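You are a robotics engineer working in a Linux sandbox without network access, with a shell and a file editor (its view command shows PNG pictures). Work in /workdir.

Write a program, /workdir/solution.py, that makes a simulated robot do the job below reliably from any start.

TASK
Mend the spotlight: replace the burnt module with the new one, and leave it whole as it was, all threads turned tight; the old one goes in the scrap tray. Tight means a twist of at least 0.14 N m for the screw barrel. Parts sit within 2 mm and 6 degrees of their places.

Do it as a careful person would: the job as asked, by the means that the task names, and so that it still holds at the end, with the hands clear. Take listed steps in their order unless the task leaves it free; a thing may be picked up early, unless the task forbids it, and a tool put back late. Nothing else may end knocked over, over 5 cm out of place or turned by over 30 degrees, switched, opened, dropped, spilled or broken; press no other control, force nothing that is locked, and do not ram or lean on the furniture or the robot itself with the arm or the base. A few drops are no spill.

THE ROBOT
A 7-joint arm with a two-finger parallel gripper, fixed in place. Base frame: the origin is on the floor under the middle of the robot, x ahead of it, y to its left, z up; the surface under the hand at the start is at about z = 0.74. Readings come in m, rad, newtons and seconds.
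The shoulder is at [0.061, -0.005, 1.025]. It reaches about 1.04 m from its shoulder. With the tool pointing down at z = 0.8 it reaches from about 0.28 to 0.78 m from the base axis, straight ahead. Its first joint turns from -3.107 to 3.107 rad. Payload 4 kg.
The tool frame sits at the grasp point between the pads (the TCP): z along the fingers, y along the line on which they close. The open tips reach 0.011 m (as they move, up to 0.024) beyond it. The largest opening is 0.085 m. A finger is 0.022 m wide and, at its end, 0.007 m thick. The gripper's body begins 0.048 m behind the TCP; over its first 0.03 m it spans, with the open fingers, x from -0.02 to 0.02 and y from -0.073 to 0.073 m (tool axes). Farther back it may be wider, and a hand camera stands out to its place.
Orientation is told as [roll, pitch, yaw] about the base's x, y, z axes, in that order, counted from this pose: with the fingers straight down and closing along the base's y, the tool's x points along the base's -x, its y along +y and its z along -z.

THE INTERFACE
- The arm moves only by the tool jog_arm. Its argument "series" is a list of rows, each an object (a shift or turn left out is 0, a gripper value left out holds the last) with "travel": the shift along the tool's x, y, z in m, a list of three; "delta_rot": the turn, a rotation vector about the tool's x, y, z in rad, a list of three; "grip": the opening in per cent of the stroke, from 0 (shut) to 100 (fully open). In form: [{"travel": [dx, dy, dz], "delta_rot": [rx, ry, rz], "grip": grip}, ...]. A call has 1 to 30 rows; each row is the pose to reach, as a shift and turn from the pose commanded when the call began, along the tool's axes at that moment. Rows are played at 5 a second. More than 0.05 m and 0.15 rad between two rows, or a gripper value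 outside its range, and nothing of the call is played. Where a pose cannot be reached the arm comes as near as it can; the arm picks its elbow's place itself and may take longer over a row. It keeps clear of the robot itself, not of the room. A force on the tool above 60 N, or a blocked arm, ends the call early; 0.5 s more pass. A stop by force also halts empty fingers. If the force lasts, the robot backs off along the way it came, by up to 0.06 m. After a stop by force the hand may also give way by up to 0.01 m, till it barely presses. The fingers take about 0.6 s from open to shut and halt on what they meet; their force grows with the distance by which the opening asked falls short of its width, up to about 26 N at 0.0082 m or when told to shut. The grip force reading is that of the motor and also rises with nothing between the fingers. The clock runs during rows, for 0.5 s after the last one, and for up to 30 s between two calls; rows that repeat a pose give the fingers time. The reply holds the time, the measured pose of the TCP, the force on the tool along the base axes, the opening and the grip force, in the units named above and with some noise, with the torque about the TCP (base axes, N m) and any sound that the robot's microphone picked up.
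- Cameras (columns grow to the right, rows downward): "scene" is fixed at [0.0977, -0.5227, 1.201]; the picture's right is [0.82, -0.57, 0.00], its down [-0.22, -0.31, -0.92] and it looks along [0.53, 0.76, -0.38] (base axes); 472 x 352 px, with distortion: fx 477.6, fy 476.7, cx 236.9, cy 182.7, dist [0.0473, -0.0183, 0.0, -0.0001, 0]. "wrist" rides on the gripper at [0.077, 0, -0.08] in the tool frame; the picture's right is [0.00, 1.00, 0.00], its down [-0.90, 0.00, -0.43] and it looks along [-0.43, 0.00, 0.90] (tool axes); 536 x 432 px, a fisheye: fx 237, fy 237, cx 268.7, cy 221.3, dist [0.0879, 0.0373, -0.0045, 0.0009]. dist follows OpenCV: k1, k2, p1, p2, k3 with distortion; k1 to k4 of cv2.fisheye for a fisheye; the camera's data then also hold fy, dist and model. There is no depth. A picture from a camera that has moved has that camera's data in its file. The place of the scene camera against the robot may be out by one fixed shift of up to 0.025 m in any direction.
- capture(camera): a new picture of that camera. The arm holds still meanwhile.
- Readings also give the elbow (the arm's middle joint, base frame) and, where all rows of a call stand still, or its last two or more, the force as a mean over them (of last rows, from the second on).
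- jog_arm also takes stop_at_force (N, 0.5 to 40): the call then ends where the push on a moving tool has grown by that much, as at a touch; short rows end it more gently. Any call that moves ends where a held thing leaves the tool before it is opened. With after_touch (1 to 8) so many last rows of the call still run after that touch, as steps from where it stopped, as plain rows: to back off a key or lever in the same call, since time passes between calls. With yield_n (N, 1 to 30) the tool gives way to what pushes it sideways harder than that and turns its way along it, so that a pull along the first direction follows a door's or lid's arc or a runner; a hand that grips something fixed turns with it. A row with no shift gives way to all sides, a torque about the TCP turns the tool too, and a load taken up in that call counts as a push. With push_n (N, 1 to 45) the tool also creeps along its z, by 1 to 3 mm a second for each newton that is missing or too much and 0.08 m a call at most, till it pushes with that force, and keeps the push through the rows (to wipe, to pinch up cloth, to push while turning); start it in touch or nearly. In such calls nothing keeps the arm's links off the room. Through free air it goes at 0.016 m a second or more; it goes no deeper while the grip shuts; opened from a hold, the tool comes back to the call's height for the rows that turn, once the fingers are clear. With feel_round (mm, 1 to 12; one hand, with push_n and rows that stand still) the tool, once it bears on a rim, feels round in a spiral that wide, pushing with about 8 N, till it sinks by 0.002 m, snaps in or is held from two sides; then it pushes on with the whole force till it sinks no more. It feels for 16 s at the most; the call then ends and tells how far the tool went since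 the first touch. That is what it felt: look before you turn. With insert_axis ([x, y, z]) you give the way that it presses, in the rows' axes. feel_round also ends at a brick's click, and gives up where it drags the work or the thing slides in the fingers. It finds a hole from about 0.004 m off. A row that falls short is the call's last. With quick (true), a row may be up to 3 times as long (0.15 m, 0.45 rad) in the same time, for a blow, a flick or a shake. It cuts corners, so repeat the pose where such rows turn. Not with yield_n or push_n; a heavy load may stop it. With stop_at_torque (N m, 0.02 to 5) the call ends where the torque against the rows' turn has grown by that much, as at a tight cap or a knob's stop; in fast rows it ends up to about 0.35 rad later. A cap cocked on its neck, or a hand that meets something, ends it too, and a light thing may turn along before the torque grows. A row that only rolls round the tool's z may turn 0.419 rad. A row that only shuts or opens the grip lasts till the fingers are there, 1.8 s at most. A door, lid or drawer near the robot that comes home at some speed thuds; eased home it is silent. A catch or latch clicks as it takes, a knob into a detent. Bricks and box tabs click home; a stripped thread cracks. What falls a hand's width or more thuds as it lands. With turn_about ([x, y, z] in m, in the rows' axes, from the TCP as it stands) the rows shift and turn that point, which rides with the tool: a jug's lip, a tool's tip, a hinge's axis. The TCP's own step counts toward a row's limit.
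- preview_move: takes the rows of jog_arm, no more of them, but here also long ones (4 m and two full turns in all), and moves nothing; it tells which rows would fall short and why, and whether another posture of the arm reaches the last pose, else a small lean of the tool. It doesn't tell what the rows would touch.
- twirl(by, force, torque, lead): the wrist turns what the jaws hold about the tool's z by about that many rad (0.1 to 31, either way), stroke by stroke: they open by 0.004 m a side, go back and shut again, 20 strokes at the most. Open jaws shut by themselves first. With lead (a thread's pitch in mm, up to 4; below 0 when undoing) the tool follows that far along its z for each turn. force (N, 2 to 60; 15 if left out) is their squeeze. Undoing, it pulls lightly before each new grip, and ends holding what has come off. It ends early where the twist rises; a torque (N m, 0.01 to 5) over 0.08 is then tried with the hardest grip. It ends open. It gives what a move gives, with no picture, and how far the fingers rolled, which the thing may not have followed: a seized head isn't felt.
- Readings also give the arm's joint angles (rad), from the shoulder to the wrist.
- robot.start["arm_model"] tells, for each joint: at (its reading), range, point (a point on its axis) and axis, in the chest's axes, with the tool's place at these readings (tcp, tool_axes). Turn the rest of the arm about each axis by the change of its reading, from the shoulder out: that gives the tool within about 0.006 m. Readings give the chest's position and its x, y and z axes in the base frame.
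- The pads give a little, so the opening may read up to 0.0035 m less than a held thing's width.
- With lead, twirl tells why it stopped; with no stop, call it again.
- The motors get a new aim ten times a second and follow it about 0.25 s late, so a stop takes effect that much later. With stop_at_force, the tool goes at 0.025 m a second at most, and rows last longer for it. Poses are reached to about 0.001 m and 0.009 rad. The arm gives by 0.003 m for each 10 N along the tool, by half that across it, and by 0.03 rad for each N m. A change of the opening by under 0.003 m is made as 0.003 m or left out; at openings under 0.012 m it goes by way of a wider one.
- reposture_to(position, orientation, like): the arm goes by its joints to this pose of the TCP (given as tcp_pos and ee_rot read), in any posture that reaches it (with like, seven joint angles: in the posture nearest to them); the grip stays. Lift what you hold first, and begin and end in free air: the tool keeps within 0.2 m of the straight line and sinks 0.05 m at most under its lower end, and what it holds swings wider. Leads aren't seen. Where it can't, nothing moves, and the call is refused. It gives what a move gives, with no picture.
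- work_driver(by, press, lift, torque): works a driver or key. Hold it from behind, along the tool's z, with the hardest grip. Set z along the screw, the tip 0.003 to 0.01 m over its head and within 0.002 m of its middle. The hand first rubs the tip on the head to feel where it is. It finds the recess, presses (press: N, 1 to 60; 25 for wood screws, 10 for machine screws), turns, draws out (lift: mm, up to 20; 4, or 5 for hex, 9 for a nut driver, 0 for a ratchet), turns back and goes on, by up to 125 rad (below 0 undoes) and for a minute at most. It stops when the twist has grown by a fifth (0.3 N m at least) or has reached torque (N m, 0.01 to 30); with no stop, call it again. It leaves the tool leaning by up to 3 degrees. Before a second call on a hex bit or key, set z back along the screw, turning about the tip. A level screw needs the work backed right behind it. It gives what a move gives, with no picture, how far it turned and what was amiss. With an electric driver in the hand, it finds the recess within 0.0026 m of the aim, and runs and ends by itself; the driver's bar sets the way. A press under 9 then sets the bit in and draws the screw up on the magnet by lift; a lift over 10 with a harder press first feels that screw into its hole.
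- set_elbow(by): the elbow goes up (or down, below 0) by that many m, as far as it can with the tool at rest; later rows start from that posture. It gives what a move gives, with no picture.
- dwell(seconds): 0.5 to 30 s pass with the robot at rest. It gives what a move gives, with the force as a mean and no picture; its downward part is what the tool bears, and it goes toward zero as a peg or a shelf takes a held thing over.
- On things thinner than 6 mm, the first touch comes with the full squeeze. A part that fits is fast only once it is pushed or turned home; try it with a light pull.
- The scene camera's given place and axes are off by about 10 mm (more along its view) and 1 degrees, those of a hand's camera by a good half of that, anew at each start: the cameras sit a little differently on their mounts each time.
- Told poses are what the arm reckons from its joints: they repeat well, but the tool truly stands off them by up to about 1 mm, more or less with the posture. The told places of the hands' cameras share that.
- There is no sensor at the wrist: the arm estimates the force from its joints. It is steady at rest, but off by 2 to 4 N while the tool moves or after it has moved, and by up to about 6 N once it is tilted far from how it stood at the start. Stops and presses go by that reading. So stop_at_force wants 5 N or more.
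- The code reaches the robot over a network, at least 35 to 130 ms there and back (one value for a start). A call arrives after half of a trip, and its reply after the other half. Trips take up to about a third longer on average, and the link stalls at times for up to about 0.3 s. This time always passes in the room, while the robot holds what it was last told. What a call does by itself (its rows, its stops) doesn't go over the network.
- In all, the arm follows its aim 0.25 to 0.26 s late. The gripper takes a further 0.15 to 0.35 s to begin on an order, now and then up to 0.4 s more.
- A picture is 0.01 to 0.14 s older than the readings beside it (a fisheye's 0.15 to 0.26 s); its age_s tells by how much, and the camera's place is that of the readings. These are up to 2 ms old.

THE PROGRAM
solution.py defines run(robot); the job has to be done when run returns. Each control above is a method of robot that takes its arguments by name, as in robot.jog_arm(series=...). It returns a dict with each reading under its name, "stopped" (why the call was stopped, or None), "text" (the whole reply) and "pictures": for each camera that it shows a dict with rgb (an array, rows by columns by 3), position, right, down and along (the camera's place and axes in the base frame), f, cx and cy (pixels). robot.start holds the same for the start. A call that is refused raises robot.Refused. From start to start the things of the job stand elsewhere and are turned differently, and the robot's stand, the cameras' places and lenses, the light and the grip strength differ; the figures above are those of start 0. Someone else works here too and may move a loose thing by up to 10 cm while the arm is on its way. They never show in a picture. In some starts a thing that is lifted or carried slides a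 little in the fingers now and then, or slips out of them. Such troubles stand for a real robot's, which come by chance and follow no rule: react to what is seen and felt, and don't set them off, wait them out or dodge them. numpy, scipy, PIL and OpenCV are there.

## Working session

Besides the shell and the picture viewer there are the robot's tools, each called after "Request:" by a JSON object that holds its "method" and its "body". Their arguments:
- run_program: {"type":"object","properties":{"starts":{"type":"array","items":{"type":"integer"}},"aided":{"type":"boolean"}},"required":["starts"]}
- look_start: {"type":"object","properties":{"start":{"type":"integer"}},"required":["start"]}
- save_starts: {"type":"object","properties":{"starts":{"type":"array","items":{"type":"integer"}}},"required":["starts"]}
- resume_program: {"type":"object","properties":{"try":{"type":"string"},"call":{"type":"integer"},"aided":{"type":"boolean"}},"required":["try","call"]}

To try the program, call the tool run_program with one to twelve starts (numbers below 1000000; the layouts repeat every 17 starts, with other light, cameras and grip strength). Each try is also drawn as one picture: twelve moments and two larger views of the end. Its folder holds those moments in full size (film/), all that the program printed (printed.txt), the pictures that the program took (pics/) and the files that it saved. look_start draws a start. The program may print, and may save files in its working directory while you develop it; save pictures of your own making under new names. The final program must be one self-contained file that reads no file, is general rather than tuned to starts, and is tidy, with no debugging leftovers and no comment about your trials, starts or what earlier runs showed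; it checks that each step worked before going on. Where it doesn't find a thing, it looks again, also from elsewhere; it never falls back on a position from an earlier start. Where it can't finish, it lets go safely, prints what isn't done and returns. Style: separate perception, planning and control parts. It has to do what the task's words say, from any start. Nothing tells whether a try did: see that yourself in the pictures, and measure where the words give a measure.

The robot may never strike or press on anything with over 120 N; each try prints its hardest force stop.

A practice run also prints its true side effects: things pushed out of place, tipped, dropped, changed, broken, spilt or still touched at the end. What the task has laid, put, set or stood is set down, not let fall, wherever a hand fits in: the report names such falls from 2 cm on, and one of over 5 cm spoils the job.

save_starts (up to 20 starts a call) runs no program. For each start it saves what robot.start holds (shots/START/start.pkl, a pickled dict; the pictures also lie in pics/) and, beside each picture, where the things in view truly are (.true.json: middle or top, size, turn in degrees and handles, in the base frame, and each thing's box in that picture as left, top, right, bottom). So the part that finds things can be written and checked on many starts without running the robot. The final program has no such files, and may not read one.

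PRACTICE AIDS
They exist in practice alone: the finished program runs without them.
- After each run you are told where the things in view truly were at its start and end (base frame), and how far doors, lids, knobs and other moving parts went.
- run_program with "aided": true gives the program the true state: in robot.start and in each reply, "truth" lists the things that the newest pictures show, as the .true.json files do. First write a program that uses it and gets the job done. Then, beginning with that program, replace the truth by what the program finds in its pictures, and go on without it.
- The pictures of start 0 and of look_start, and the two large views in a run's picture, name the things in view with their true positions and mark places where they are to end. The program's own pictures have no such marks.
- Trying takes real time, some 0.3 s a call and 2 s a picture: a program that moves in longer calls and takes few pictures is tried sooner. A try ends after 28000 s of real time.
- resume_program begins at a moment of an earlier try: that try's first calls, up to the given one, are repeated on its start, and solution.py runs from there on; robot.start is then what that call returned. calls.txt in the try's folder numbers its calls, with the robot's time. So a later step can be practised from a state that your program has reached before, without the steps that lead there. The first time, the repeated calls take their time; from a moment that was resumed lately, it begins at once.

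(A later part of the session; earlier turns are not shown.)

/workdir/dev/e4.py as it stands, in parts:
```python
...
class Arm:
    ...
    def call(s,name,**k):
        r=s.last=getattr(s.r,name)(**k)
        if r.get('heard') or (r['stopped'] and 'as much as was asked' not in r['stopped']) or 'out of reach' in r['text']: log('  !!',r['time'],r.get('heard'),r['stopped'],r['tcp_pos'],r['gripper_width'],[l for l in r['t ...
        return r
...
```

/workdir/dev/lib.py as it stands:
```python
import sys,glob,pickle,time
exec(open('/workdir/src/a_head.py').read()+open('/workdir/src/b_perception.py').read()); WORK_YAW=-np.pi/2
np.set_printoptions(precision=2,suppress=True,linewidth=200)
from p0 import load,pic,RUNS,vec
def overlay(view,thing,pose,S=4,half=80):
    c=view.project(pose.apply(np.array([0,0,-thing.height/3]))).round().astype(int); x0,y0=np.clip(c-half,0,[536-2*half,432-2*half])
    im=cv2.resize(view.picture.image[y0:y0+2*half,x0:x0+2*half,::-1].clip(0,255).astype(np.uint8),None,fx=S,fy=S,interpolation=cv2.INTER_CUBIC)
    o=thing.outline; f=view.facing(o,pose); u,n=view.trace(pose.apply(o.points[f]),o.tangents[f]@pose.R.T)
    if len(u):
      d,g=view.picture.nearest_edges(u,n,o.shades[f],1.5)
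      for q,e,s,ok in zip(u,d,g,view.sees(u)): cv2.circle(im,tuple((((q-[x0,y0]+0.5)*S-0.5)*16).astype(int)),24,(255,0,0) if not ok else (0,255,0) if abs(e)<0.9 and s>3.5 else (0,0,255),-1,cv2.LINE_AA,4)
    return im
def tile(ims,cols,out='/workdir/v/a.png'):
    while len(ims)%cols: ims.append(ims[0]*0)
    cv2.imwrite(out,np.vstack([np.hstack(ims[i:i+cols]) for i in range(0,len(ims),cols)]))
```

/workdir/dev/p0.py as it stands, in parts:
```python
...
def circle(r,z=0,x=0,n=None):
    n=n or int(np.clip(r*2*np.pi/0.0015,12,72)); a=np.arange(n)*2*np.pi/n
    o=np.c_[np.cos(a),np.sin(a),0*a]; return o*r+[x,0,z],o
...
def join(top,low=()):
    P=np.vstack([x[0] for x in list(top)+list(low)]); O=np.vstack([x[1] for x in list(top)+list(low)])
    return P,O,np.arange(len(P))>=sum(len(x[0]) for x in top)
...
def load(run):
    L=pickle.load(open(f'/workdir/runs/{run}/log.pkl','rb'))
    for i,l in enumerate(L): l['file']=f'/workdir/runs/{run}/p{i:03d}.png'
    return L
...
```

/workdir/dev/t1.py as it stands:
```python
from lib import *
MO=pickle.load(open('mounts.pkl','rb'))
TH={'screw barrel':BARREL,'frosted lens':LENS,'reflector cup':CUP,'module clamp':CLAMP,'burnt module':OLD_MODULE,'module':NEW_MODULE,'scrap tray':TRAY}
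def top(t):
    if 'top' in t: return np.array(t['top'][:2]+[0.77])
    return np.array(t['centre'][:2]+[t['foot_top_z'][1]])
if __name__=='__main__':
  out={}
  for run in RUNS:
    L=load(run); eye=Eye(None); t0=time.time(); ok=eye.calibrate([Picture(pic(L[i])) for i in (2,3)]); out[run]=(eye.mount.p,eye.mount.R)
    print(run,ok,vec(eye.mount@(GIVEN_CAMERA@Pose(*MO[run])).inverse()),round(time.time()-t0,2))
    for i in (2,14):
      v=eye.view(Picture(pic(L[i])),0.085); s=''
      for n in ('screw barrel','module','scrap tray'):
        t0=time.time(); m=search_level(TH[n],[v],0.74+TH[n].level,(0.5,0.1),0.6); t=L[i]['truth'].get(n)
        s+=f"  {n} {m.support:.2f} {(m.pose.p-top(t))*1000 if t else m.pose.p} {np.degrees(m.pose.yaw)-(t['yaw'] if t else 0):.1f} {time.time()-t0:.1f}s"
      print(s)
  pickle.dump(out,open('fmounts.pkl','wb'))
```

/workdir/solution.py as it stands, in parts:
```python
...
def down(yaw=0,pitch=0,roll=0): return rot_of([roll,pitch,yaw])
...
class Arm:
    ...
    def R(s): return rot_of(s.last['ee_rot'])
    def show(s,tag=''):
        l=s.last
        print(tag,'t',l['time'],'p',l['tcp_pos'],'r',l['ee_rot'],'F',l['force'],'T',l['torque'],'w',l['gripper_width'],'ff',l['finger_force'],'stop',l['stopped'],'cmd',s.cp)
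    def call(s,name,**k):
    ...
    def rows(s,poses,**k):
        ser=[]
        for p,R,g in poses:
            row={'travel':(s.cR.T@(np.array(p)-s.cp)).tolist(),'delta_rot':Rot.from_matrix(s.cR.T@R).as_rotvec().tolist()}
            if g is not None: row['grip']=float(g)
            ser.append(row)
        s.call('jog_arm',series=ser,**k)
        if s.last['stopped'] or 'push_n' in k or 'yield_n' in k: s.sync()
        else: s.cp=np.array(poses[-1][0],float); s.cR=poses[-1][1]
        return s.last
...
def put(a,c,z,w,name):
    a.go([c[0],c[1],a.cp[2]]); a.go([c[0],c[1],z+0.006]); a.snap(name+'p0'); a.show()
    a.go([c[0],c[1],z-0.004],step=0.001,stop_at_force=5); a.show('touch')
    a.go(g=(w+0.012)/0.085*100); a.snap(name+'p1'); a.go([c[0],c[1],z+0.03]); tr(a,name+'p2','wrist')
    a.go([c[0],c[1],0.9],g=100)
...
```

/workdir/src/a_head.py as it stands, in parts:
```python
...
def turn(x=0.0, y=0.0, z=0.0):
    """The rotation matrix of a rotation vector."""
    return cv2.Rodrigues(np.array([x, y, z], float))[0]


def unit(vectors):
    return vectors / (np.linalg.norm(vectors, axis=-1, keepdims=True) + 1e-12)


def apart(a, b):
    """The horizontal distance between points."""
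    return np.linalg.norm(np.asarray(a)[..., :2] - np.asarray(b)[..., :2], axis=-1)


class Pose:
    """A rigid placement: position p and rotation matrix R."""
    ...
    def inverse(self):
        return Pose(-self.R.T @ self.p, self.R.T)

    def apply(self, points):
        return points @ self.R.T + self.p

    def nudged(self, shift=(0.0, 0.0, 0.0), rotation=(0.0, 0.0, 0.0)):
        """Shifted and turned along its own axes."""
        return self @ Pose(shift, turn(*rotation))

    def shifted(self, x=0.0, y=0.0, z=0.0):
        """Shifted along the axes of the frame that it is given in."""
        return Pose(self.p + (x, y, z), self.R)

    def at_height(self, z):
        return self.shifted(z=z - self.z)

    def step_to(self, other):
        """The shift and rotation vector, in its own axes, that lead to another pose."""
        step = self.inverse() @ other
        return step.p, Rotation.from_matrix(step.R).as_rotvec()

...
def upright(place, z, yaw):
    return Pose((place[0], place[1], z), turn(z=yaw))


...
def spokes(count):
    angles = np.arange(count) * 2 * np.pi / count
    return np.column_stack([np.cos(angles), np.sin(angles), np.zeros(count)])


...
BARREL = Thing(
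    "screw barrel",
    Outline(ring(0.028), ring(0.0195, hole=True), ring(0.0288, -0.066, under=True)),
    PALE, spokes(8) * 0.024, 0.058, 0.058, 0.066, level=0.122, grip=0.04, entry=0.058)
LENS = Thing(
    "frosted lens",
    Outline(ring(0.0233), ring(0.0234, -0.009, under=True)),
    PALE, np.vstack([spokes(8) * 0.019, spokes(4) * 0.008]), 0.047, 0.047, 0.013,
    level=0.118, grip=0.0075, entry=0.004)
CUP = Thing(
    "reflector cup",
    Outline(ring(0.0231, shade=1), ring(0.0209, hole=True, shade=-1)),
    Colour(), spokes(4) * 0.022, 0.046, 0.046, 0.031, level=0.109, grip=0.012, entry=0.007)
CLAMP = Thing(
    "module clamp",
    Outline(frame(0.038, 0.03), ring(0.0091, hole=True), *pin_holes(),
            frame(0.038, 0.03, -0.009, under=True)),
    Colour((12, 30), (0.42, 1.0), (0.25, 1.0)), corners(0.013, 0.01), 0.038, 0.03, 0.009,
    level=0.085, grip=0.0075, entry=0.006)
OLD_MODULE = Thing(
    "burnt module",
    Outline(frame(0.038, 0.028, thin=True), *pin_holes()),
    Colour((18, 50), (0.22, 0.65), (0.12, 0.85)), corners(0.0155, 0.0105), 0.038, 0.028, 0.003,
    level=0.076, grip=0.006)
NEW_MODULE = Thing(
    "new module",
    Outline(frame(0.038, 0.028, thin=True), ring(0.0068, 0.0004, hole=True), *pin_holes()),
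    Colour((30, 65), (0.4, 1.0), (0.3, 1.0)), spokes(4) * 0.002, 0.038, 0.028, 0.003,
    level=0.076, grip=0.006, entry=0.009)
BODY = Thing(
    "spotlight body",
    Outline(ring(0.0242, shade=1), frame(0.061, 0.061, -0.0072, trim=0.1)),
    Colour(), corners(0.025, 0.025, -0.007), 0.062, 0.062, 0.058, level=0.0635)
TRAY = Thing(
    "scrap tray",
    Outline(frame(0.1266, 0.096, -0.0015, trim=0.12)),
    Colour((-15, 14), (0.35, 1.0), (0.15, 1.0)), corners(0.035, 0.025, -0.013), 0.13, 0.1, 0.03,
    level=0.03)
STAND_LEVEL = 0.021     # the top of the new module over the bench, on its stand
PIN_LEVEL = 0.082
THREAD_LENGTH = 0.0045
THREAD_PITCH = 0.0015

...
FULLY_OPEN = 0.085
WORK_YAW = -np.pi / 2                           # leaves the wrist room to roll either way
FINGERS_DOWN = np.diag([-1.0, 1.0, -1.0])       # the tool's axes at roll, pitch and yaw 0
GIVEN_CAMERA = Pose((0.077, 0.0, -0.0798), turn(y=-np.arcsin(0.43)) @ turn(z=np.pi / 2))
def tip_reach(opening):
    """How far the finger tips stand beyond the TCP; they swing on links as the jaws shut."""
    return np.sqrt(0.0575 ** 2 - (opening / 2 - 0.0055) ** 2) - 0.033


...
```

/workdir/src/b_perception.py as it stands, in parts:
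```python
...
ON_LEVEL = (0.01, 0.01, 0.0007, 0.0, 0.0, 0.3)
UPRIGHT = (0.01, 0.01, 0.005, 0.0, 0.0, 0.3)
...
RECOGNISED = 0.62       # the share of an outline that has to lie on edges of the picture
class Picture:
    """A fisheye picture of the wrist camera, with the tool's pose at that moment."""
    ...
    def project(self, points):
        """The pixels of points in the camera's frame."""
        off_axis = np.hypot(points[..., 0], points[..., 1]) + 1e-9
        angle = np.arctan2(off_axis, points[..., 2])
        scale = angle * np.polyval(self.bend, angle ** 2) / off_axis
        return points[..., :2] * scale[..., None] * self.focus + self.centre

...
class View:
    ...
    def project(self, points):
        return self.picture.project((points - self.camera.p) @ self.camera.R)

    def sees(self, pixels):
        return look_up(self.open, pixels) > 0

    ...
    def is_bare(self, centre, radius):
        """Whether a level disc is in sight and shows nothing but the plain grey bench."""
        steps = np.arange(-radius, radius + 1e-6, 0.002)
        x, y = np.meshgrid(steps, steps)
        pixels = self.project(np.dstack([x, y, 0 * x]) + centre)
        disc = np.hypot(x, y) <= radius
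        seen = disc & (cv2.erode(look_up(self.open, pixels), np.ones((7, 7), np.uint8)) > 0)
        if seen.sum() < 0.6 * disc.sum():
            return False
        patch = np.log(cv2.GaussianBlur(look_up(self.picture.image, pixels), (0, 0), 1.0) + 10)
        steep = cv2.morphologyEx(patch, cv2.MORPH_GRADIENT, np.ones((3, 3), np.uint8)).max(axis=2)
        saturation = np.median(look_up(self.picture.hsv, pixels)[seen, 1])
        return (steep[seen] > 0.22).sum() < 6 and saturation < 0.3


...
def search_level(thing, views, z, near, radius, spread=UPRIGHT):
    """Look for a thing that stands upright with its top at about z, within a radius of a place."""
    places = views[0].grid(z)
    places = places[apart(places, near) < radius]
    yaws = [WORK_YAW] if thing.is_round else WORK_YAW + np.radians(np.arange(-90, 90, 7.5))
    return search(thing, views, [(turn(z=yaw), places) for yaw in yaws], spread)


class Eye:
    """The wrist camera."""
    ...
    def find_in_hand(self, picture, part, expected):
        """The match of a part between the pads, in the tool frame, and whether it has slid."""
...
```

View /workdir/v/a.png

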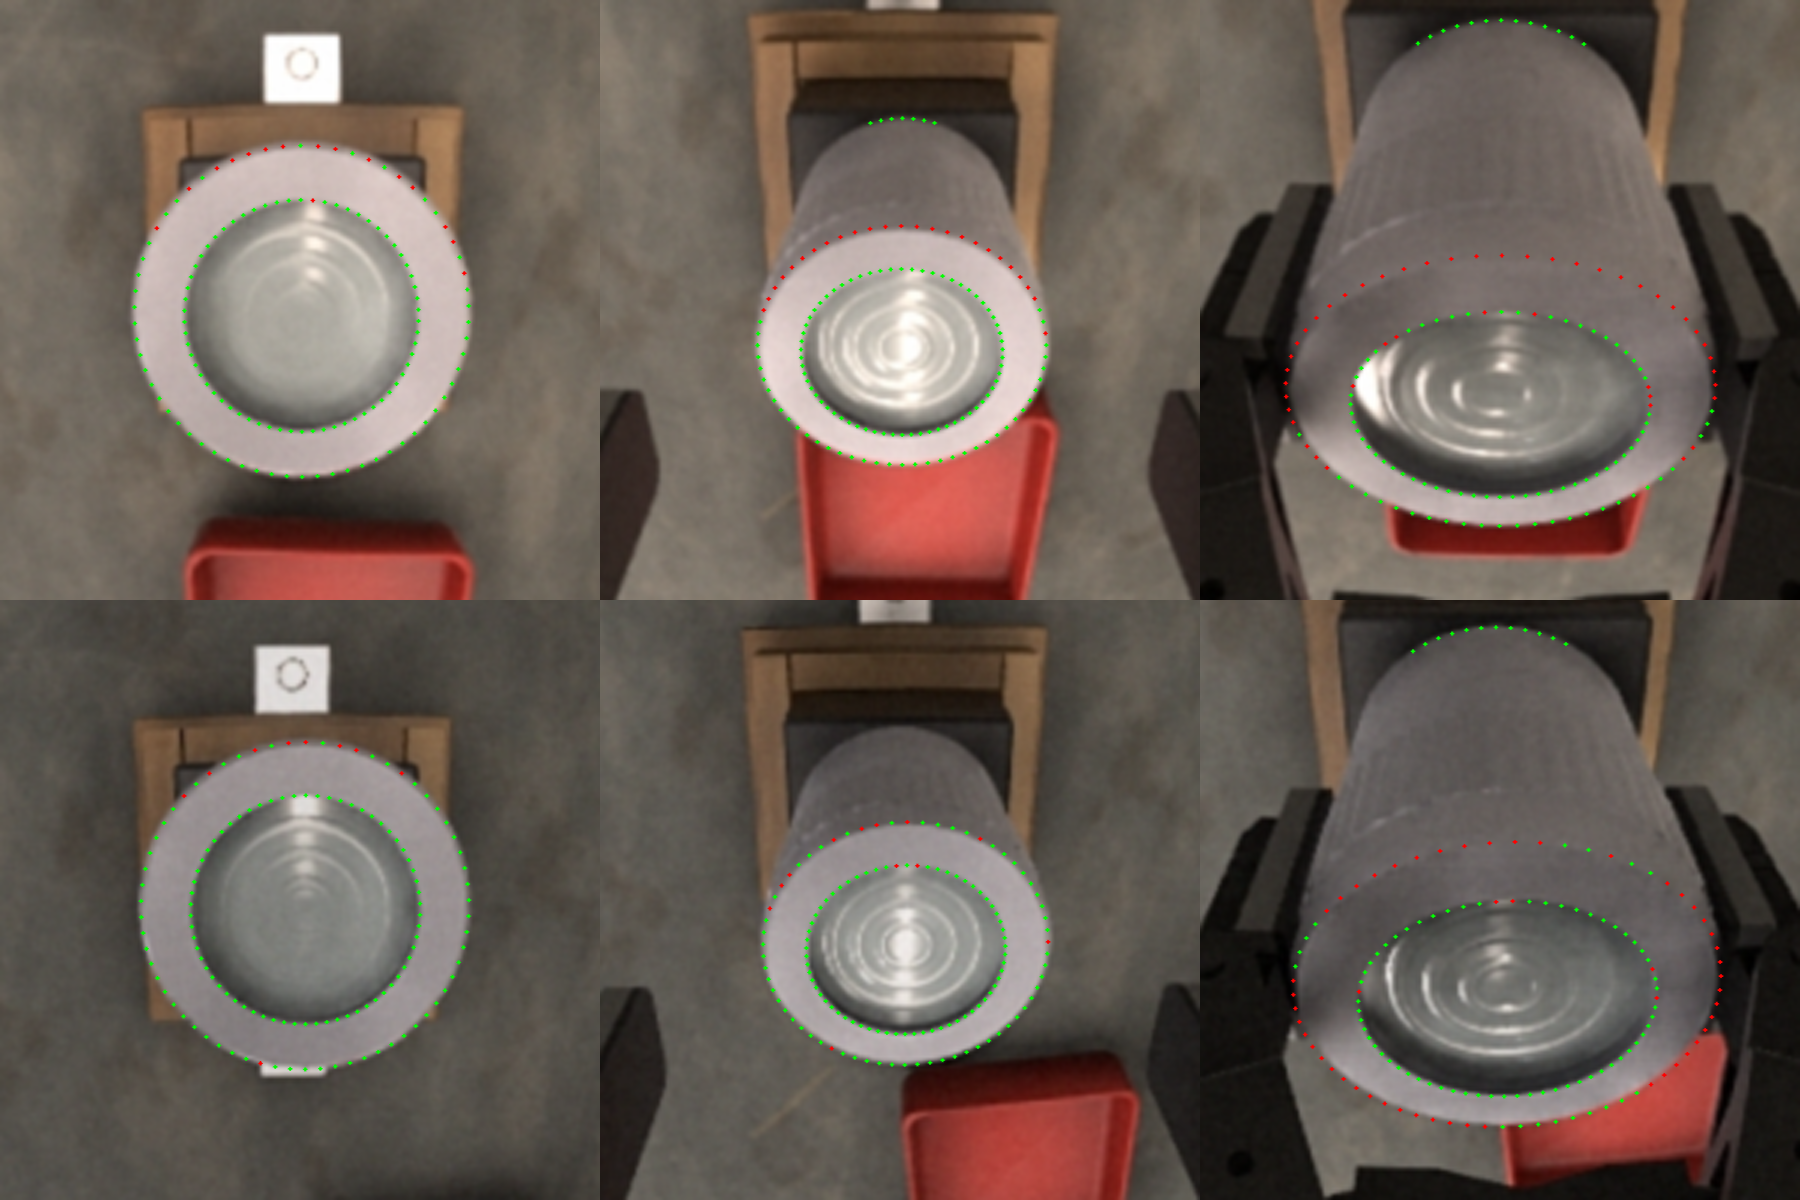

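```bash
cd /workdir && sed -i 's/Outline(ring(0.028), ring(0.0195, hole=True), ring(0.0288, -0.066, under=True))/Outline(ring(0.0276, thin=True), ring(0.0194, hole=True), ring(0.029, -0.066, under=True))/' src/a_head.py && cat > src/c_planning.py <<'EOF'
# =================================================================================================
# Planning
# =================================================================================================

SHOULDER = np.array([0.06, 0.0, 1.025])
HAND_LENGTH = 0.3095            # from the wrist's bend to the TCP
ARM_LENGTH = 0.724              # from the shoulder to the wrist's bend, with the elbow still bent
LOOKOUT_Z = 1.08
LOOKOUTS = ((0.53, 0.2), (0.53, -0.05), (0.45, 0.42), (0.48, -0.3), (0.38, 0.1))
JAW_PLAY = 0.014                # how much wider than a part the jaws open round it


def pointing_down(place, z, yaw=WORK_YAW):
    return upright(place, z, yaw) @ Pose(R=FINGERS_DOWN)


def overreach(tool):
    """The horizontal shift by which a tool pose lies beyond the arm's reach."""
    arm = tool.p - HAND_LENGTH * tool.R[:, 2] - SHOULDER
    allowed = np.sqrt(max(ARM_LENGTH ** 2 - arm[2] ** 2, 0.0))
    return arm[:2] * max(0.0, 1 - allowed / np.linalg.norm(arm[:2]))


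def pulled_in(tool):
    return tool.shifted(*-overreach(tool))


def wrist_allows(tool):
    """Whether the last joint keeps away from its stops, and near its usual angle."""
    roll = (np.arctan2(tool.p[1], tool.p[0]) - tool.yaw) % (2 * np.pi)
    return 0.25 < roll < 0.35 + np.pi


def leaned_to_reach(tool, pivot, axis):
    """The pose leaned about an axis through a point on its z by as little as it takes, or None."""
    for lean in sorted(np.arange(-0.5, 0.51, 0.01), key=abs):
        leaned = tool.nudged((0.0, 0.0, pivot), lean * np.asarray(axis)).nudged((0.0, 0.0, -pivot))
        if not overreach(leaned.shifted(z=0.04)).any():
            return leaned
    return None


class World:
    """What is known of the bench and the things on it."""

    def __init__(self):
        self.bench_readings = []
        self.lamp = None            # the pose of the spotlight's body
        self.stack = [OLD_MODULE, CLAMP, CUP, LENS, BARREL]     # what sits on it, bottom up
        self.places = {}            # where each thing was last seen
        self.overviews = []

    @property
    def bench(self):
        return float(np.median(self.bench_readings)) if self.bench_readings else 0.74

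    @property
    def lamp_top(self):
        return self.bench + max([PIN_LEVEL] + [part.level for part in self.stack])

    @property
    def skyline(self):
        """The height that clears everything, wherever the loose parts stand."""
        return max([self.lamp_top] + [pose.z for pose in self.places.values()])

    def seat(self, part):
        return self.lamp.at_height(self.bench + part.level)

    def on_lamp(self, pose):
        return apart(pose.p, self.lamp.p) < 0.005 and pose.z > self.lamp.z

    def obstacles(self, without=None):
        """Upright cylinders round the known things: (middle, radius, top)."""
        found = [(self.lamp.p, 0.044, self.bench + 0.057), (self.lamp.p, 0.03, self.lamp_top),
                 (self.lamp.p, 0.062, self.bench + 0.02)]
        return found + [(pose.p, np.hypot(thing.length, 0.0 if thing.is_round else thing.width) / 2, pose.z)
                        for thing, pose in self.places.items() if thing is not without]

    def clearance(self, tool, opening, without=None):
        """The least gap between the hand with its camera and the known things."""
        finger = (0.0, opening / 2 + 0.008, tip_reach(opening) - 0.01)
        balls = [(finger, 0.012), ((0.0, opening / 2 + 0.02, -0.03), 0.02), ((0.0, 0.055, -0.06), 0.025)]
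        balls += [(np.multiply(centre, (1, -1, 1)), size) for centre, size in balls]
        balls.append((GIVEN_CAMERA.p, 0.03))
        return min(max(apart(point, middle) - radius, point[2] - top) - size
                   for centre, size in balls for point in [tool.apply(np.array(centre))]
                   for middle, radius, top in self.obstacles(without))

    def handiest(self, tools, opening, without):
        """Of some tool poses, the one with room round it that is nearest to the usual attitude."""
        def cost(tool):
            cramped = max(0.0, 0.008 - self.clearance(tool, opening, without))
            swing = np.linalg.norm(tool.step_to(pointing_down(tool.p, tool.z))[1])
            return 400 * cramped + swing + 3 * (np.pi - tool.tilt)
        return min((tool for tool in tools if tool and wrist_allows(tool)), key=cost, default=None)


def viewpoint(place, z):
    """The tool pose from which the camera looks almost straight down on a place."""
    return pointing_down(place, z).nudged((-0.062, 0.0, 0.0))


def plan_grip(world, part, pose):
    """The tool pose that takes a part across its width, or None if the arm can't get there."""
    tip = tip_reach(part.width)
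    depth = min(part.grip, pose.z - world.bench - 0.0015)
    spins = WORK_YAW - pose.yaw + np.radians(np.arange(0, 360, 10)) if part.is_round else (0.0, np.pi)
    tools = [leaned_to_reach(pose @ Pose((0.0, 0.0, tip - depth), turn(z=spin) @ FINGERS_DOWN), tip, (0, 1, 0))
             for spin in spins]
    return world.handiest(tools, part.width + JAW_PLAY, part)


def plan_setting(world, part, hold, goal, spins):
    """The pose for a held part, turned about the vertical by one of the spins to suit the arm."""
    tools = [goal.nudged(rotation=(0.0, 0.0, spin)) @ hold.inverse() for spin in spins]
    tools = [tool for tool in tools if not overreach(tool.shifted(z=part.entry + 0.015)).any()]
    tool = world.handiest(tools, part.width + JAW_PLAY, part)
    return tool and tool @ hold


def plan_scrapping(world, hold):
    """The pose for the held old module on the middle of the tray's floor."""
    tray = world.places[TRAY]
    sideways = unit(np.cross(tray.p - SHOULDER, (0.0, 0.0, 1.0)))
    tools = [upright(tray.p, world.bench + TRAY_FLOOR + OLD_MODULE.height, yaw) @ hold.inverse()
             for yaw in WORK_YAW + ANY_SPIN]
    tools = [leaned_to_reach(tool, hold.z, sideways @ tool.R) for tool in tools]
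    tool = world.handiest(tools, OLD_MODULE.width + JAW_PLAY, TRAY)
    return tool and tool @ hold


def parking_spots(world):
    """Bare spots on the robot's side of the lamp, well away from everything, the nearest first."""
    grid = np.mgrid[-0.4:0.4:0.015, -0.4:0.4:0.015].reshape(2, -1).T + world.lamp.p[:2]
    distance = apart(grid, SHOULDER)
    grid = grid[(distance > 0.33) & (distance < 0.66) & (grid[:, 0] < world.lamp.p[0] - 0.1)]
    for middle, radius, _ in world.obstacles():
        grid = grid[apart(grid, middle) > radius + 0.085]
    for place in grid[np.argsort(apart(grid, world.lamp.p))]:
        spot = np.append(place, world.bench)
        if (any(view.is_bare(spot, 0.07) for view in world.overviews)
                and world.clearance(pointing_down(spot, world.bench + 0.025), FULLY_OPEN) > 0.012):
            yield spot


def seat_offsets():
    """Where round its measured seat a part is tried, in turn."""
    return np.vstack([np.zeros((1, 3)), spokes(4)[[0, 2, 1, 3]] * 0.001, spokes(6) * 0.002])


EOF
python3 - <<'EOF'
s=open('/workdir/src/a_head.py').read()
s=s.replace("PIN_LEVEL = 0.082\n","PIN_LEVEL = 0.082\nTRAY_FLOOR = 0.005\n")
open('/workdir/src/a_head.py','w').write(s)
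s=open('/workdir/src/c_planning.py').read()
s=s.replace("JAW_PLAY = 0.014 ","ANY_SPIN = np.radians(np.arange(0, 360, 10))\nJAW_PLAY = 0.014 ").replace("WORK_YAW - pose.yaw + np.radians(np.arange(0, 360, 10)) if","WORK_YAW - pose.yaw + ANY_SPIN if")
open('/workdir/src/c_planning.py','w').write(s)
EOF
cat > src/d_control.py <<'EOF'
# =================================================================================================
# Control
# =================================================================================================

TOUCH = 6.0             # the force that ends a careful move
STROKE = 3.0            # one turn of the wrist on the barrel
TIGHT = 0.22            # the twist that has to be felt at the end, well over the 0.14 N m asked for
ATTEMPTS = 5


class Mishap(Exception):
    """A step went wrong in a way that may be put right."""


class Failure(Exception):
    """The job can't go on."""


class Arm:
    """Moves to poses in the base frame, and keeps the latest readings."""

    def __init__(self, robot):
        self.robot = robot
        self.sounds = []
        self._note(robot.start)
        self.aim = self.pose

    def _note(self, reply):
        self.reply = reply
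        self.pose = Pose(reply["tcp_pos"], Rotation.from_euler("xyz", reply["ee_rot"]).as_matrix() @ FINGERS_DOWN)
        self.opening = reply["gripper_width"]
        if reply.get("heard"):
            self.sounds.append(str(reply["heard"]))

    def heard(self, sound):
        return any(sound in entry for entry in self.sounds)

    def _play(self, poses, opening=None, **stops):
        """Run through poses, five a second; tell whether the last one was reached."""
        rows = []
        for pose in poses:
            shift, rotation = self.aim.step_to(pose)
            rows.append({"travel": shift.round(7).tolist(), "delta_rot": rotation.round(7).tolist()})
            if opening is not None:
                rows[-1]["grip"] = float(np.clip(100 * opening / FULLY_OPEN, 0, 100))
        self._note(self.robot.jog_arm(series=rows, **stops))
        arrived = not self.reply["stopped"] and "out of reach" not in self.reply["text"]
        self.aim = poses[-1] if arrived else self.pose
        return arrived

    def _follow(self, goal, shares, **options):
        start = self.aim
        shift, rotation = start.step_to(goal)
        poses = [start.nudged(shift * share, rotation * share) for share in shares]
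        return all(self._play(poses[i:i + 28], **options) for i in range(0, len(poses), 28))

    def unfold(self, goal):
        """Take up an elbow-up posture with the fingers down."""
        bearing = np.arctan2(goal.p[1], goal.p[0] - SHOULDER[0])
        posture = [bearing, 0.4, 0.0, 1.3, 0.0, 1.45, np.pi - bearing + goal.yaw]
        self._note(self.robot.reposture_to(position=goal.p.tolist(), orientation=[0.0, 0.0, float(goal.yaw)],
                                           like=[float(angle) for angle in posture]))
        self.aim = self.pose

    def glide(self, goal, opening=None):
        """Move through free air, easing in and out."""
        goal = pulled_in(goal)
        shift, rotation = self.aim.step_to(goal)
        count = 2 + int(max(np.linalg.norm(shift) / 0.028, np.linalg.norm(rotation) / 0.09))
        shares = (1 - np.cos(np.pi * np.arange(1, count + 1) / count)) / 2
        if not self._follow(goal, [*shares, 1.0], opening=opening):
            raise Mishap("the arm was stopped on its way")
        shift, rotation = self.aim.step_to(self.pose)
        if np.linalg.norm(shift) < 0.004:
            self.aim = self.aim.nudged(shift / 4, rotation / 4)

    def creep(self, goal, speed, force=None, turn_speed=0.1):
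        """Move slowly, until the push grows by the force if one is given; tell whether it got there."""
        shift, rotation = self.aim.step_to(goal)
        count = 1 + int(5 * max(np.linalg.norm(shift) / speed, np.linalg.norm(rotation) / turn_speed))
        stops = {"stop_at_force": force} if force else {}
        return self._follow(pulled_in(goal), np.arange(1, count + 1) / count, **stops)

    def roll(self, angle, speed, advance=0.0, **stops):
        """Turn about the tool's own z; tell whether the whole angle was turned."""
        count = 1 + int(5 * abs(angle) / speed)
        return self._play([self.aim.nudged((0.0, 0.0, advance * share), (0.0, 0.0, angle * share))
                           for share in np.arange(1, count + 1) / count], **stops)

    def grip(self, opening):
        self._play([self.aim], opening)

    def wait(self, seconds=0.5):
        self._note(self.robot.dwell(seconds=seconds))

    def twist(self):
        """The torque about the vertical, as a mean at rest."""
        readings = []
        for _ in range(3):
            self.wait()
            readings.append(self.reply["torque"][2])
        return np.mean(readings)


class Mender:
    """The skills that the job is made of. Each checks its result and raises if it is wrong."""

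    def __init__(self, robot):
        self.arm, self.eye, self.world = Arm(robot), Eye(robot), World()
        self.held = None        # the part in the hand
        self.hold = None        # its pose in the tool frame
        self.slides = 0         # how often it has been seen to slide

    # ----- looking

    def look(self):
        """A view of the room from where the hand is; what it holds is measured too."""
        picture = self.eye.picture(self.arm.pose)
        if not self.held:
            return self.eye.view(picture, self.arm.opening)
        if self.arm.opening < self.held.width - 0.006:
            raise Mishap(f"the {self.held.name} has left the fingers")
        match, slid = self.eye.find_in_hand(picture, self.held, self.hold)
        if match.support < 0.5:
            raise Mishap(f"the {self.held.name} can't be made out in the fingers")
        if slid:
            self.slides += np.linalg.norm(match.pose.p - self.hold.p) > 0.0005
            self.hold = match.pose
        return self.eye.view(picture, self.arm.opening, [self.hold.apply(self.held.box)])

    def look_twice(self, place, z):
        """Two views from high up, a little apart, which tell real things from printed ones."""
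        views = []
        for side in (0.035, -0.035):
            self.travel(pointing_down(place, z).shifted(y=side))
            views.append(self.look())
        return views

    def calibrate(self):
        self.arm.unfold(pointing_down(LOOKOUTS[0], LOOKOUT_Z))
        self.arm.grip(FULLY_OPEN)
        for place in LOOKOUTS:
            if self.eye.calibrate([view.picture for view in self.look_twice(place, LOOKOUT_Z)]):
                return
        raise Failure("the fingers can't be made out in the wrist camera")

    def survey(self):
        """Find the spotlight, the new module and the tray."""
        world = self.world
        self.calibrate()
        wanted = {BARREL: BARREL.level, NEW_MODULE: STAND_LEVEL, TRAY: TRAY.level}
        for place in LOOKOUTS:
            views = self.look_twice(place, LOOKOUT_Z)
            world.overviews += views
            for thing, level in list(wanted.items()):
                match = search_level(thing, views, world.bench + level, place, 0.45)
                if match.support > 0.75:
                    world.places[thing] = match.pose
                    del wanted[thing]
            if not wanted:
                break
        else:
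            raise Failure("there is no " + " and no ".join(thing.name for thing in wanted) + " in sight")
        world.lamp = world.places[BARREL].shifted(z=BODY.level - BARREL.level)
        views = self.look_twice(world.lamp.p[:2] - (0.16, 0.0), world.bench + 0.22)
        self.eye.calibrate([view.picture for view in views])
        world.overviews = views + world.overviews

    def sightings(self, thing):
        """Guesses of where a thing is: where it was last, then wherever it shows from high up."""
        world = self.world
        last = world.places.get(thing) or world.seat(thing)
        yield last
        near = pulled_in(pointing_down(last.p, LOOKOUT_Z)).p
        for place, z in [(near, world.bench + 0.2)] + [(place, LOOKOUT_Z) for place in LOOKOUTS]:
            views = self.look_twice(place, z)
            levels = {round(level, 2) for level in (last.z, world.bench + thing.height, world.bench + thing.level)}
            match = max((search_level(thing, views, level, place, 0.45) for level in levels),
                        key=lambda match: match.support)
            if match.support > 0.75:
                yield match.pose

    def sight(self, thing, guess):
        """Look straight down on a thing near a guessed pose: its pose or None, and the view."""
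        for _ in range(3):
            self.travel(viewpoint(guess.p, max(self.clear_height(), guess.z + 0.04)))
            view = self.look()
            match = search_level(thing, [view], guess.z, guess.p, 0.02, ON_LEVEL)
            if match.support < 0.7:
                break
            if apart(match.pose.p, guess.p) < 0.012:
                return match.pose, view
            guess = match.pose
        return None, view

    def locate(self, part):
        """Measure a part from above and from where it is about to be gripped."""
        for guess in self.sightings(part):
            pose, above = self.sight(part, guess)
            tool = pose and plan_grip(self.world, part, pose)
            if not tool:
                continue
            self.travel(tool.at_height(pose.z + 0.036), part.width + JAW_PLAY)
            match = fit(part, [above, self.look()], pose, UPRIGHT, reaches=(6.0, 4.0, 2.5, 1.5, 1.5))
            if match.support > RECOGNISED:
                self.world.places[part] = match.pose
                return match.pose
        raise Failure(f"the {part.name} is nowhere in sight and in reach")

    def locate_tray(self):
        for guess in self.sightings(TRAY):
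            pose, _ = self.sight(TRAY, guess)
            if pose:
                self.world.places[TRAY] = pose
                return pose
        raise Failure("the scrap tray is nowhere in sight")

    def locate_seat(self, part):
        """Where a part belongs, measured on what it has to go onto."""
        world = self.world
        guide = world.stack[-1] if part.is_round else BODY
        pose, _ = self.sight(guide, world.seat(guide))
        if not pose:
            raise Mishap(f"the {guide.name} doesn't show where it belongs")
        if guide is BODY:
            world.lamp = pose
        middle = (pose.p + world.lamp.p) / 2 if part is BARREL else pose.p
        return upright(middle, world.bench + part.level + (part is BARREL) * THREAD_LENGTH, world.lamp.yaw)

    def body_came_along(self, view, rise):
        """Whether the spotlight's body has been lifted out of its nest by about that much."""
        stayed, lifted = (fit(BODY, [view], self.world.lamp.shifted(z=z), (0.0005, 0.0005, 0.001, 0, 0, 0.03))
                          for z in (0.0, rise))
        return lifted.support > stayed.support + 0.15

    # ----- carrying

    def clear_height(self):
        """The TCP height at which the fingers and their load pass over everything."""
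        lowest = self.hold.apply(self.held.box)[:, 2].max() + self.held.height / 5 if self.held else 0.0
        return self.world.skyline + 0.014 + max(lowest, tip_reach(0.0))

    def travel(self, goal, opening=None):
        """Go up, across over everything, and down to a tool pose."""
        arm = self.arm
        if arm.aim.z < max(self.clear_height(), goal.z) - 0.004:
            arm.glide(arm.aim.at_height(max(self.clear_height(), goal.z)))
        over = goal.at_height(max(self.clear_height(), goal.z))
        arm.glide(over, opening)
        if goal.z < over.z - 1e-6:
            arm.glide(goal)

    def take_hold(self, part):
        """Find a part and shut the fingers on it."""
        arm, world = self.arm, self.world
        pose = self.locate(part)
        if part in world.stack and world.on_lamp(pose) and len(world.bench_readings) < 5:
            world.bench_readings.append(pose.z - part.level)
            world.lamp = upright(pose.p, world.bench + BODY.level, world.lamp.yaw if part.is_round else pose.yaw)
        tool = plan_grip(world, part, pose)
        if not tool:
            raise Failure(f"the {part.name} is out of reach")
        arm.glide(tool.at_height(pose.z + 0.03))
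        if not arm.creep(tool, 0.025, force=8.0):
            raise Mishap(f"the fingers met something on their way to the {part.name}")
        return pose

    def shut_on(self, part, pose):
        """Shut the fingers on a part that stands between them, and measure how it is held."""
        self.arm.grip(0.0)
        if abs(self.arm.opening - part.width) > 0.004:
            raise Mishap(f"the fingers didn't shut on the {part.name}")
        picture = self.eye.picture(self.arm.pose)
        seen = picture.tool.inverse() @ pose
        pitch = np.arctan2(-seen.R[0, 2], -seen.R[2, 2])
        match, _ = self.eye.find_in_hand(picture, part, Pose(seen.p * (1, 0, 1), FINGERS_DOWN @ turn(y=pitch)))
        if match.support < 0.5:
            raise Mishap(f"the {part.name} can't be made out in the fingers")
        self.held, self.hold = part, match.pose

    def pick(self, part):
        """Take a part from wherever it is, undoing what holds it, and lift it clear."""
        arm, world = self.arm, self.world
        pose = self.take_hold(part)
        fastened = world.on_lamp(pose) and part in (BARREL, CLAMP)
        if fastened and part is BARREL:
            pose = self.unscrew(pose)
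        self.shut_on(part, pose)
        if fastened and part is CLAMP:
            self.unsnap()
        start = arm.aim
        arm.creep(start.shifted(z=0.012), 0.015)
        if fastened and self.body_came_along(self.look(), 0.012):
            arm.creep(start, 0.01, force=10.0)
            self.let_go()
            raise Mishap(f"the {part.name} is still fast on the body")
        if part in world.stack:
            world.stack.remove(part)
        del world.places[part]
        for _ in range(3):
            arm.glide(arm.aim.at_height(max(arm.aim.z, self.clear_height())))
            self.look()
            if arm.aim.z > self.clear_height() - 0.004:
                break

    def line_up(self, goal, height):
        """Bring the held part to rest at a height over a pose, however it sits in the fingers."""
        self.travel((goal @ self.hold.inverse()).shifted(z=height + self.held.height / 5))
        for _ in range(4):
            slides = self.slides
            view = self.look()
            if self.slides == slides:
                return view
            self.arm.glide((goal @ self.hold.inverse()).shifted(z=height + self.held.height / 5))
        raise Mishap(f"the {self.held.name} keeps sliding in the fingers")

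    def lower(self, goal, beyond=0.006):
        """Lower the held part until it bears; tell how far over the goal it then is."""
        tool = goal @ self.hold.inverse()
        if self.arm.aim.z < tool.z + 0.02 or self.arm.creep(tool.shifted(z=0.008), 0.025, force=8.0):
            self.arm.creep(tool.shifted(z=-beyond), 0.0075, force=TOUCH)
        self.look()
        return (self.arm.pose @ self.hold).z - goal.z

    def let_go(self):
        """Open the fingers and draw them off the part; tell where it was left."""
        part, pose = self.held, self.arm.pose @ self.hold
        self.held = None
        self.world.places[part] = pose
        self.arm.grip(part.width + JAW_PLAY)
        self.arm.glide(self.arm.aim.at_height(pose.z + 0.036))
        return pose

    def confirm(self, part, pose, tolerance):
        """Check in a picture that a part stands upright near a pose; give the view."""
        view = self.look()
        match = search_level(part, [view], pose.z, pose.p, 0.008, ON_LEVEL)
        if match.support < RECOGNISED or np.linalg.norm(match.pose.p - pose.p) > tolerance:
            raise Mishap(f"the {part.name} doesn't sit where it was put")
        self.world.places[part] = match.pose
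        return view

    # ----- putting down

    def park(self):
        """Stand the held part on a bare spot of the bench."""
        part, world = self.held, self.world
        refused = []
        for spot in parking_spots(world):
            if len(refused) > 8 or any(apart(spot, other) < 0.05 for other in refused):
                continue
            goal = plan_setting(world, part, self.hold, upright(spot, world.bench + part.height, WORK_YAW), ANY_SPIN)
            self.travel(viewpoint(spot, self.clear_height()))
            if goal and self.look().is_bare(spot, 0.05):
                break
            refused.append(spot)
        else:
            raise Failure(f"there is no bare spot for the {part.name}")
        self.line_up(goal, 0.012)
        if self.lower(goal) > 0.003 and self.lower(goal) > 0.003:
            raise Mishap(f"something is under the {part.name}")
        self.confirm(part, self.let_go(), 0.005)

    def scrap(self):
        """Lay the held old module in the tray."""
        for _ in range(ATTEMPTS):
            tray = self.locate_tray()
            goal = plan_scrapping(self.world, self.hold)
            if not goal:
                raise Failure("the scrap tray is out of reach")
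            match = fit(TRAY, [self.line_up(goal, 0.045)], tray, ON_LEVEL)
            if match.support > RECOGNISED and apart(match.pose.p, tray.p) < 0.004:
                break
        else:
            raise Failure("the scrap tray doesn't stay where it was seen")
        if self.lower(goal) > 0.012 and self.lower(goal) > 0.012:
            raise Mishap("something is in the way in the scrap tray")
        self.let_go()
        self.check_scrapped()

    def check_scrapped(self):
        tray = self.locate_tray()
        match = search_level(OLD_MODULE, [self.look()], self.world.bench + TRAY_FLOOR + OLD_MODULE.height, tray.p, 0.06)
        inside = np.abs(tray.inverse().apply(match.pose.p)[:2]) < (TRAY.length / 2, TRAY.width / 2)
        if match.support < RECOGNISED or not inside.all():
            raise Mishap("the burnt module doesn't show in the scrap tray")

    def install(self):
        """Put the held part in its place on the spotlight, and fasten it if it is the kind."""
        part, world = self.held, self.world
        seat = self.locate_seat(part)
        seat = plan_setting(world, part, self.hold, seat, ANY_SPIN if part.is_round else (0.0, np.pi))
        if not seat:
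            raise Mishap(f"the {part.name} is held in a way that doesn't reach its place")
        self.arm.sounds.clear()
        for offset in seat_offsets():
            self.line_up(seat.nudged(offset), part.entry + 0.007)
            if self.lower(seat.nudged(offset), 0.004) < (0.003 if part is CLAMP else 0.002):
                break
        else:
            raise Mishap(f"the {part.name} doesn't go into its place")
        if part is CLAMP:
            self.snap_home(seat)
        if part is BARREL:
            self.tighten()
        self.let_go()
        self.confirm(part, seat.at_height(world.bench + part.level), 0.002)
        world.stack.append(part)

    # ----- the fastenings

    def unscrew(self, pose):
        """Turn the barrel up off its thread, stroke by stroke; tell where it then stands."""
        arm = self.arm
        free = pose.at_height(self.world.bench + BARREL.level + THREAD_LENGTH)
        angle = 2 * np.pi * (free.z - pose.z) / THREAD_PITCH
        for _ in range(int(np.ceil((angle + 1.5) / STROKE))):
            arm.roll(STROKE, 1.9)
            arm.grip(0.0)
            if abs(arm.opening - BARREL.width) > 0.004:
                raise Mishap("the fingers didn't shut on the screw barrel")
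            if not arm.roll(-STROKE, 1.2):
                raise Mishap("the screw barrel doesn't turn")
            arm.grip(BARREL.width + JAW_PLAY)
        return free

    def unsnap(self):
        """Wiggle the held clamp until it pops off its pins; a straight pull would lift the lamp."""
        start = self.arm.aim
        self.arm.sounds.clear()
        for angle in (0.05, -0.05, 0.08, -0.08):
            self.arm.creep(start.nudged(rotation=(0.0, 0.0, angle)), 0.01)
            if self.arm.heard("pop"):
                break
        self.arm.creep(start, 0.01)

    def snap_home(self, seat):
        """Press the held clamp down until it snaps onto its pins."""
        arm = self.arm
        resting = arm.aim.at_height(arm.pose.z)
        for depth in (0.013, 0.018, 0.023):
            if arm.heard("snap"):
                break
            arm.creep(resting.shifted(z=-depth), 0.01)
        snapped = arm.heard("snap")
        arm.sounds.clear()
        arm.creep(resting.at_height(arm.pose.z), 0.02)
        self.look()
        if arm.heard("pop") or not snapped and (arm.pose @ self.hold).z > seat.z + 0.0005:
            raise Mishap("the module clamp didn't snap home")

    def tighten(self):
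        """Screw the held barrel down until it stalls with a twist that is felt to be enough."""
        arm = self.arm
        top = arm.pose @ self.hold
        start = pointing_down(self.world.lamp.p, top.z - BARREL.grip + tip_reach(BARREL.width) - 0.002)
        squeeze = 0.005
        self.held = None
        self.world.places[BARREL] = top
        arm.grip(BARREL.width + JAW_PLAY)
        arm.glide(start)
        for _ in range(14):
            arm.grip(BARREL.width - squeeze)
            stalled = not arm.roll(STROKE, 0.7, 0.0012, stop_at_torque=0.25)
            if stalled:
                arm.roll(0.1, 0.15)
                loaded = arm.twist()
            arm.grip(BARREL.width + JAW_PLAY)
            tight = stalled and abs(loaded - arm.twist()) >= TIGHT
            arm.roll(-((start.yaw - arm.aim.yaw + 1.0) % (2 * np.pi) - 1.0), 1.9)
            if tight:
                self.held, self.hold = BARREL, arm.pose.inverse() @ self.world.seat(BARREL)
                return
            arm.glide(start)
            squeeze += 0.0015 * stalled
        raise Failure("the screw barrel doesn't come tight")

    # ----- whole steps

    def recover(self):
        """After a mishap: draw back, and set down whatever is still in the hand."""
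        arm = self.arm
        arm.wait(1.0)
        if self.held and arm.opening < self.held.width - 0.006:
            self.world.places[self.held] = upright(arm.pose.p, self.world.bench + self.held.height, WORK_YAW)
            self.held = None
        if not self.held:
            arm.grip(max(arm.opening + JAW_PLAY / 2, 0.04))
        arm.glide(arm.aim.at_height(max(arm.aim.z, self.clear_height())))
        if self.held:
            self.park()

    def move(self, part, put):
        """Pick a part up and put it somewhere, starting over after a mishap."""
        for attempt in range(ATTEMPTS):
            try:
                if attempt:
                    self.recover()
                self.pick(part)
                put()
                return
            except Mishap as mishap:
                print(f"Trying again: {mishap}.")
        raise Failure(f"the {part.name} couldn't be moved in {ATTEMPTS} attempts")

    def withdraw(self):
        """Take the hand up and away from the work."""
        self.arm.glide(self.arm.aim.at_height(max(self.arm.aim.z, self.clear_height() + 0.03)))
        self.arm.glide(pointing_down(LOOKOUTS[0], LOOKOUT_Z - 0.08))

    def give_up(self):
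        """Leave things safe: nothing in the hand, and the hand clear."""
        for step in (self.recover, self.withdraw):
            try:
                step()
            except (Mishap, Failure, self.arm.robot.Refused) as trouble:
                print(f"While letting go: {trouble}.")


def run(robot):
    mender = Mender(robot)
    steps = [("find the spotlight, the new module and the scrap tray", mender.survey, ())]
    steps += [(f"take off the {part.name}", mender.move, (part, mender.park))
              for part in (BARREL, LENS, CUP, CLAMP)]
    steps += [("put the burnt module in the scrap tray", mender.move, (OLD_MODULE, mender.scrap))]
    steps += [(f"fit the {part.name}", mender.move, (part, mender.install))
              for part in (NEW_MODULE, CLAMP, CUP, LENS, BARREL)]
    steps += [("take the hand away", mender.withdraw, ())]
    for index, (_, step, arguments) in enumerate(steps):
        try:
            step(*arguments)
        except (Mishap, Failure, robot.Refused) as trouble:
            print(f"Stopping: {trouble}.")
            mender.give_up()
            print("Not done: " + "; ".join(name for name, _, _ in steps[index:]) + ".")
            return
    print("The spotlight is mended and tight, and the burnt module is in the scrap tray.")
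EOF
cat > src/z_debug.py <<'EOF'


# ---- development harness
import pickle as _pk, traceback as _tb, functools as _ft
np.set_printoptions(precision=4,suppress=True,linewidth=250)
_F=open('log.txt','w'); _S={'t':0,'n':0,'pic':-1,'d':0}; _P=[]
def _log(*a): print(f"{_S['t']:6.1f} c{_S['n']:<4}"+' '*_S['d'],*a,file=_F,flush=True)
def _fmt(x):
    if isinstance(x,Pose): return f"<{x.p[0]*1000:.1f} {x.p[1]*1000:.1f} {x.p[2]*1000:.1f} y{np.degrees(x.yaw):.1f} t{np.degrees(x.tilt):.1f}>"
    if isinstance(x,Match): return f"{x.support:.2f}{_fmt(x.pose)}"
    if isinstance(x,Thing): return x.name
    if isinstance(x,View): return f"v{x.picture.n}"
    if isinstance(x,Picture): return f"p{x.n}"
    if isinstance(x,(list,tuple)): return '('+' '.join(_fmt(y) for y in x[:4])+')' if len(x)<5 else '(..)'
    if isinstance(x,float): return f"{x:.4f}"
    if isinstance(x,(Mender,Eye,Arm,World)): return ''
    if callable(x): return getattr(x,'__name__','f')
    return str(x)
def _wrap(f,enter=False,quiet=False):
    @_ft.wraps(f)
    def g(*a,**k):
        if enter: _log('>',f.__name__,*map(_fmt,a)); _S['d']+=1
        try: r=f(*a,**k)
        except (Mishap,Failure) as e:
            if not hasattr(e,'logged'): e.logged=1; _log('!! RAISE',f.__name__,e)
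            raise
        finally: _S['d']-=enter
        if r is not None or not enter: _log('=',f.__name__,*([] if enter else map(_fmt,a)),'->',_fmt(r))
        return r
    return g
for _n in ('search_level','search_fallen','search_askew','plan_grip','plan_setting','plan_scrapping'):
    if _n in globals(): globals()[_n]=_wrap(globals()[_n])
for _n,_f in list(vars(Mender).items()):
    if callable(_f) and _n not in('__init__','look','travel','clear_height','sightings'): setattr(Mender,_n,_wrap(_f,True))
Eye.find_in_hand=_wrap(Eye.find_in_hand); Arm.twist=_wrap(Arm.twist)
_cal=Eye.calibrate
def _cal2(s,p):
    r=_cal(s,p); d=GIVEN_CAMERA.step_to(s.mount); _log('calibrate',r,d[0]*1000,np.degrees(d[1])); return r
Eye.calibrate=_cal2
_fit=fit
def fit(*a,**k):
    import sys
    r=_fit(*a,**k); fr=sys._getframe(1)
    while fr.f_code.co_name.startswith('<'): fr=fr.f_back
    if not fr.f_code.co_name.startswith(('search','find_in_hand')): _log('  fit',_fmt(a[0]),_fmt(a[1]),_fmt(a[2]),'->',_fmt(r))
    return r
_pic=Eye.picture
def _pic2(s,tool):
    p=_pic(s,tool); p.n=_S['pic']; _P[-1]['mount']=(s.mount.p,s.mount.R); return p
Eye.picture=_pic2
class _Robot:
    def __init__(s,r): s._r=r; s.start=r.start; s.Refused=r.Refused; s.last=r.start
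    def __getattr__(s,name):
        def call(**k):
            r=getattr(s._r,name)(**k); _S['n']+=1
            if name=='capture':
                _S['pic']+=1; p=r['pictures'][k['camera']]; cv2.imwrite(f"p{_S['pic']:03d}.png",p['rgb'][:,:,::-1]); t=r.get('truth')
                _P.append({'cam':{a:b for a,b in p.items() if a!='rgb'},'last':{a:b for a,b in s.last.items() if a not in('pictures','truth')},'truth':t and {x['name']:x for x in (t['things'] if isinstance(t,dict) else t)}})
            else:
                s.last=r; _S['t']=r['time']
                ex={a:b for a,b in k.items() if a!='series'}
                if ex or r['stopped'] or r.get('heard') or 'out of reach' in r['text'] or len(k.get('series',()))==1:
                    _log('   .',name,ex if name=='jog_arm' else '',np.array(r['tcp_pos'])*1000,r['ee_rot'],'F',r['force'],'T',r['torque'],'w',r['gripper_width'],r['finger_force'],'HEARD '+str(r['heard']) if r.get('heard') else '',(r['stopped'] or '')[:60],'OUT OF REACH'*('out of reach' in r['text']))
            return r
        return call
_run=run
def run(robot):
    try: _run(_Robot(robot))
    except Exception: _log('!! CRASH',_tb.format_exc()); raise
    finally: _pk.dump(_P,open('log.pkl','wb'))
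EOF
cat > build.sh <<'EOF'
#!/bin/sh
cd /workdir; cat src/a_head.py src/b_perception.py src/c_planning.py src/d_control.py > clean.py
cp clean.py solution.py
[ "$1" = final ] || cat src/z_debug.py >> solution.py
[ -n "$2" ] && cat $2 >> solution.py
python3 -m py_compile solution.py && wc -l solution.py
EOF
chmod +x build.sh && ./build.sh && cd dev && cat > t7.py <<'EOF'
from t1 import *
FM=pickle.load(open('fmounts.pkl','rb'))
ims=[]
for run in RUNS[:6]:
  for i,rad in ((2,0.07),(39,0.05)):
    L=load(run); eye=Eye(None); eye.mount=Pose(*FM[run]); l=L[i]
    v=eye.view(Picture(pic(l),Pose(l['last']['tcp_pos'])),l['last']['gripper_width'],[Pose((0,0,0.014),FINGERS_DOWN).apply(LENS.box)] if i>2 else [])
    im=cv2.imread(l['file']); im[v.open==0]//=2; im[v.open==0,0]+=80
    for q in np.mgrid[0.1:0.9:0.025,-0.3:0.6:0.025,0.74:0.741].reshape(3,-1).T:
        u=v.project(q)
        if v.sees(u): cv2.circle(im,tuple(u.astype(int)),2,(0,255,0) if v.is_bare(q,rad) else (0,0,255),-1)
    ims.append(im)
tile(ims,3)
EOF
python3 t7.py
```

```text
1278 solution.py
```

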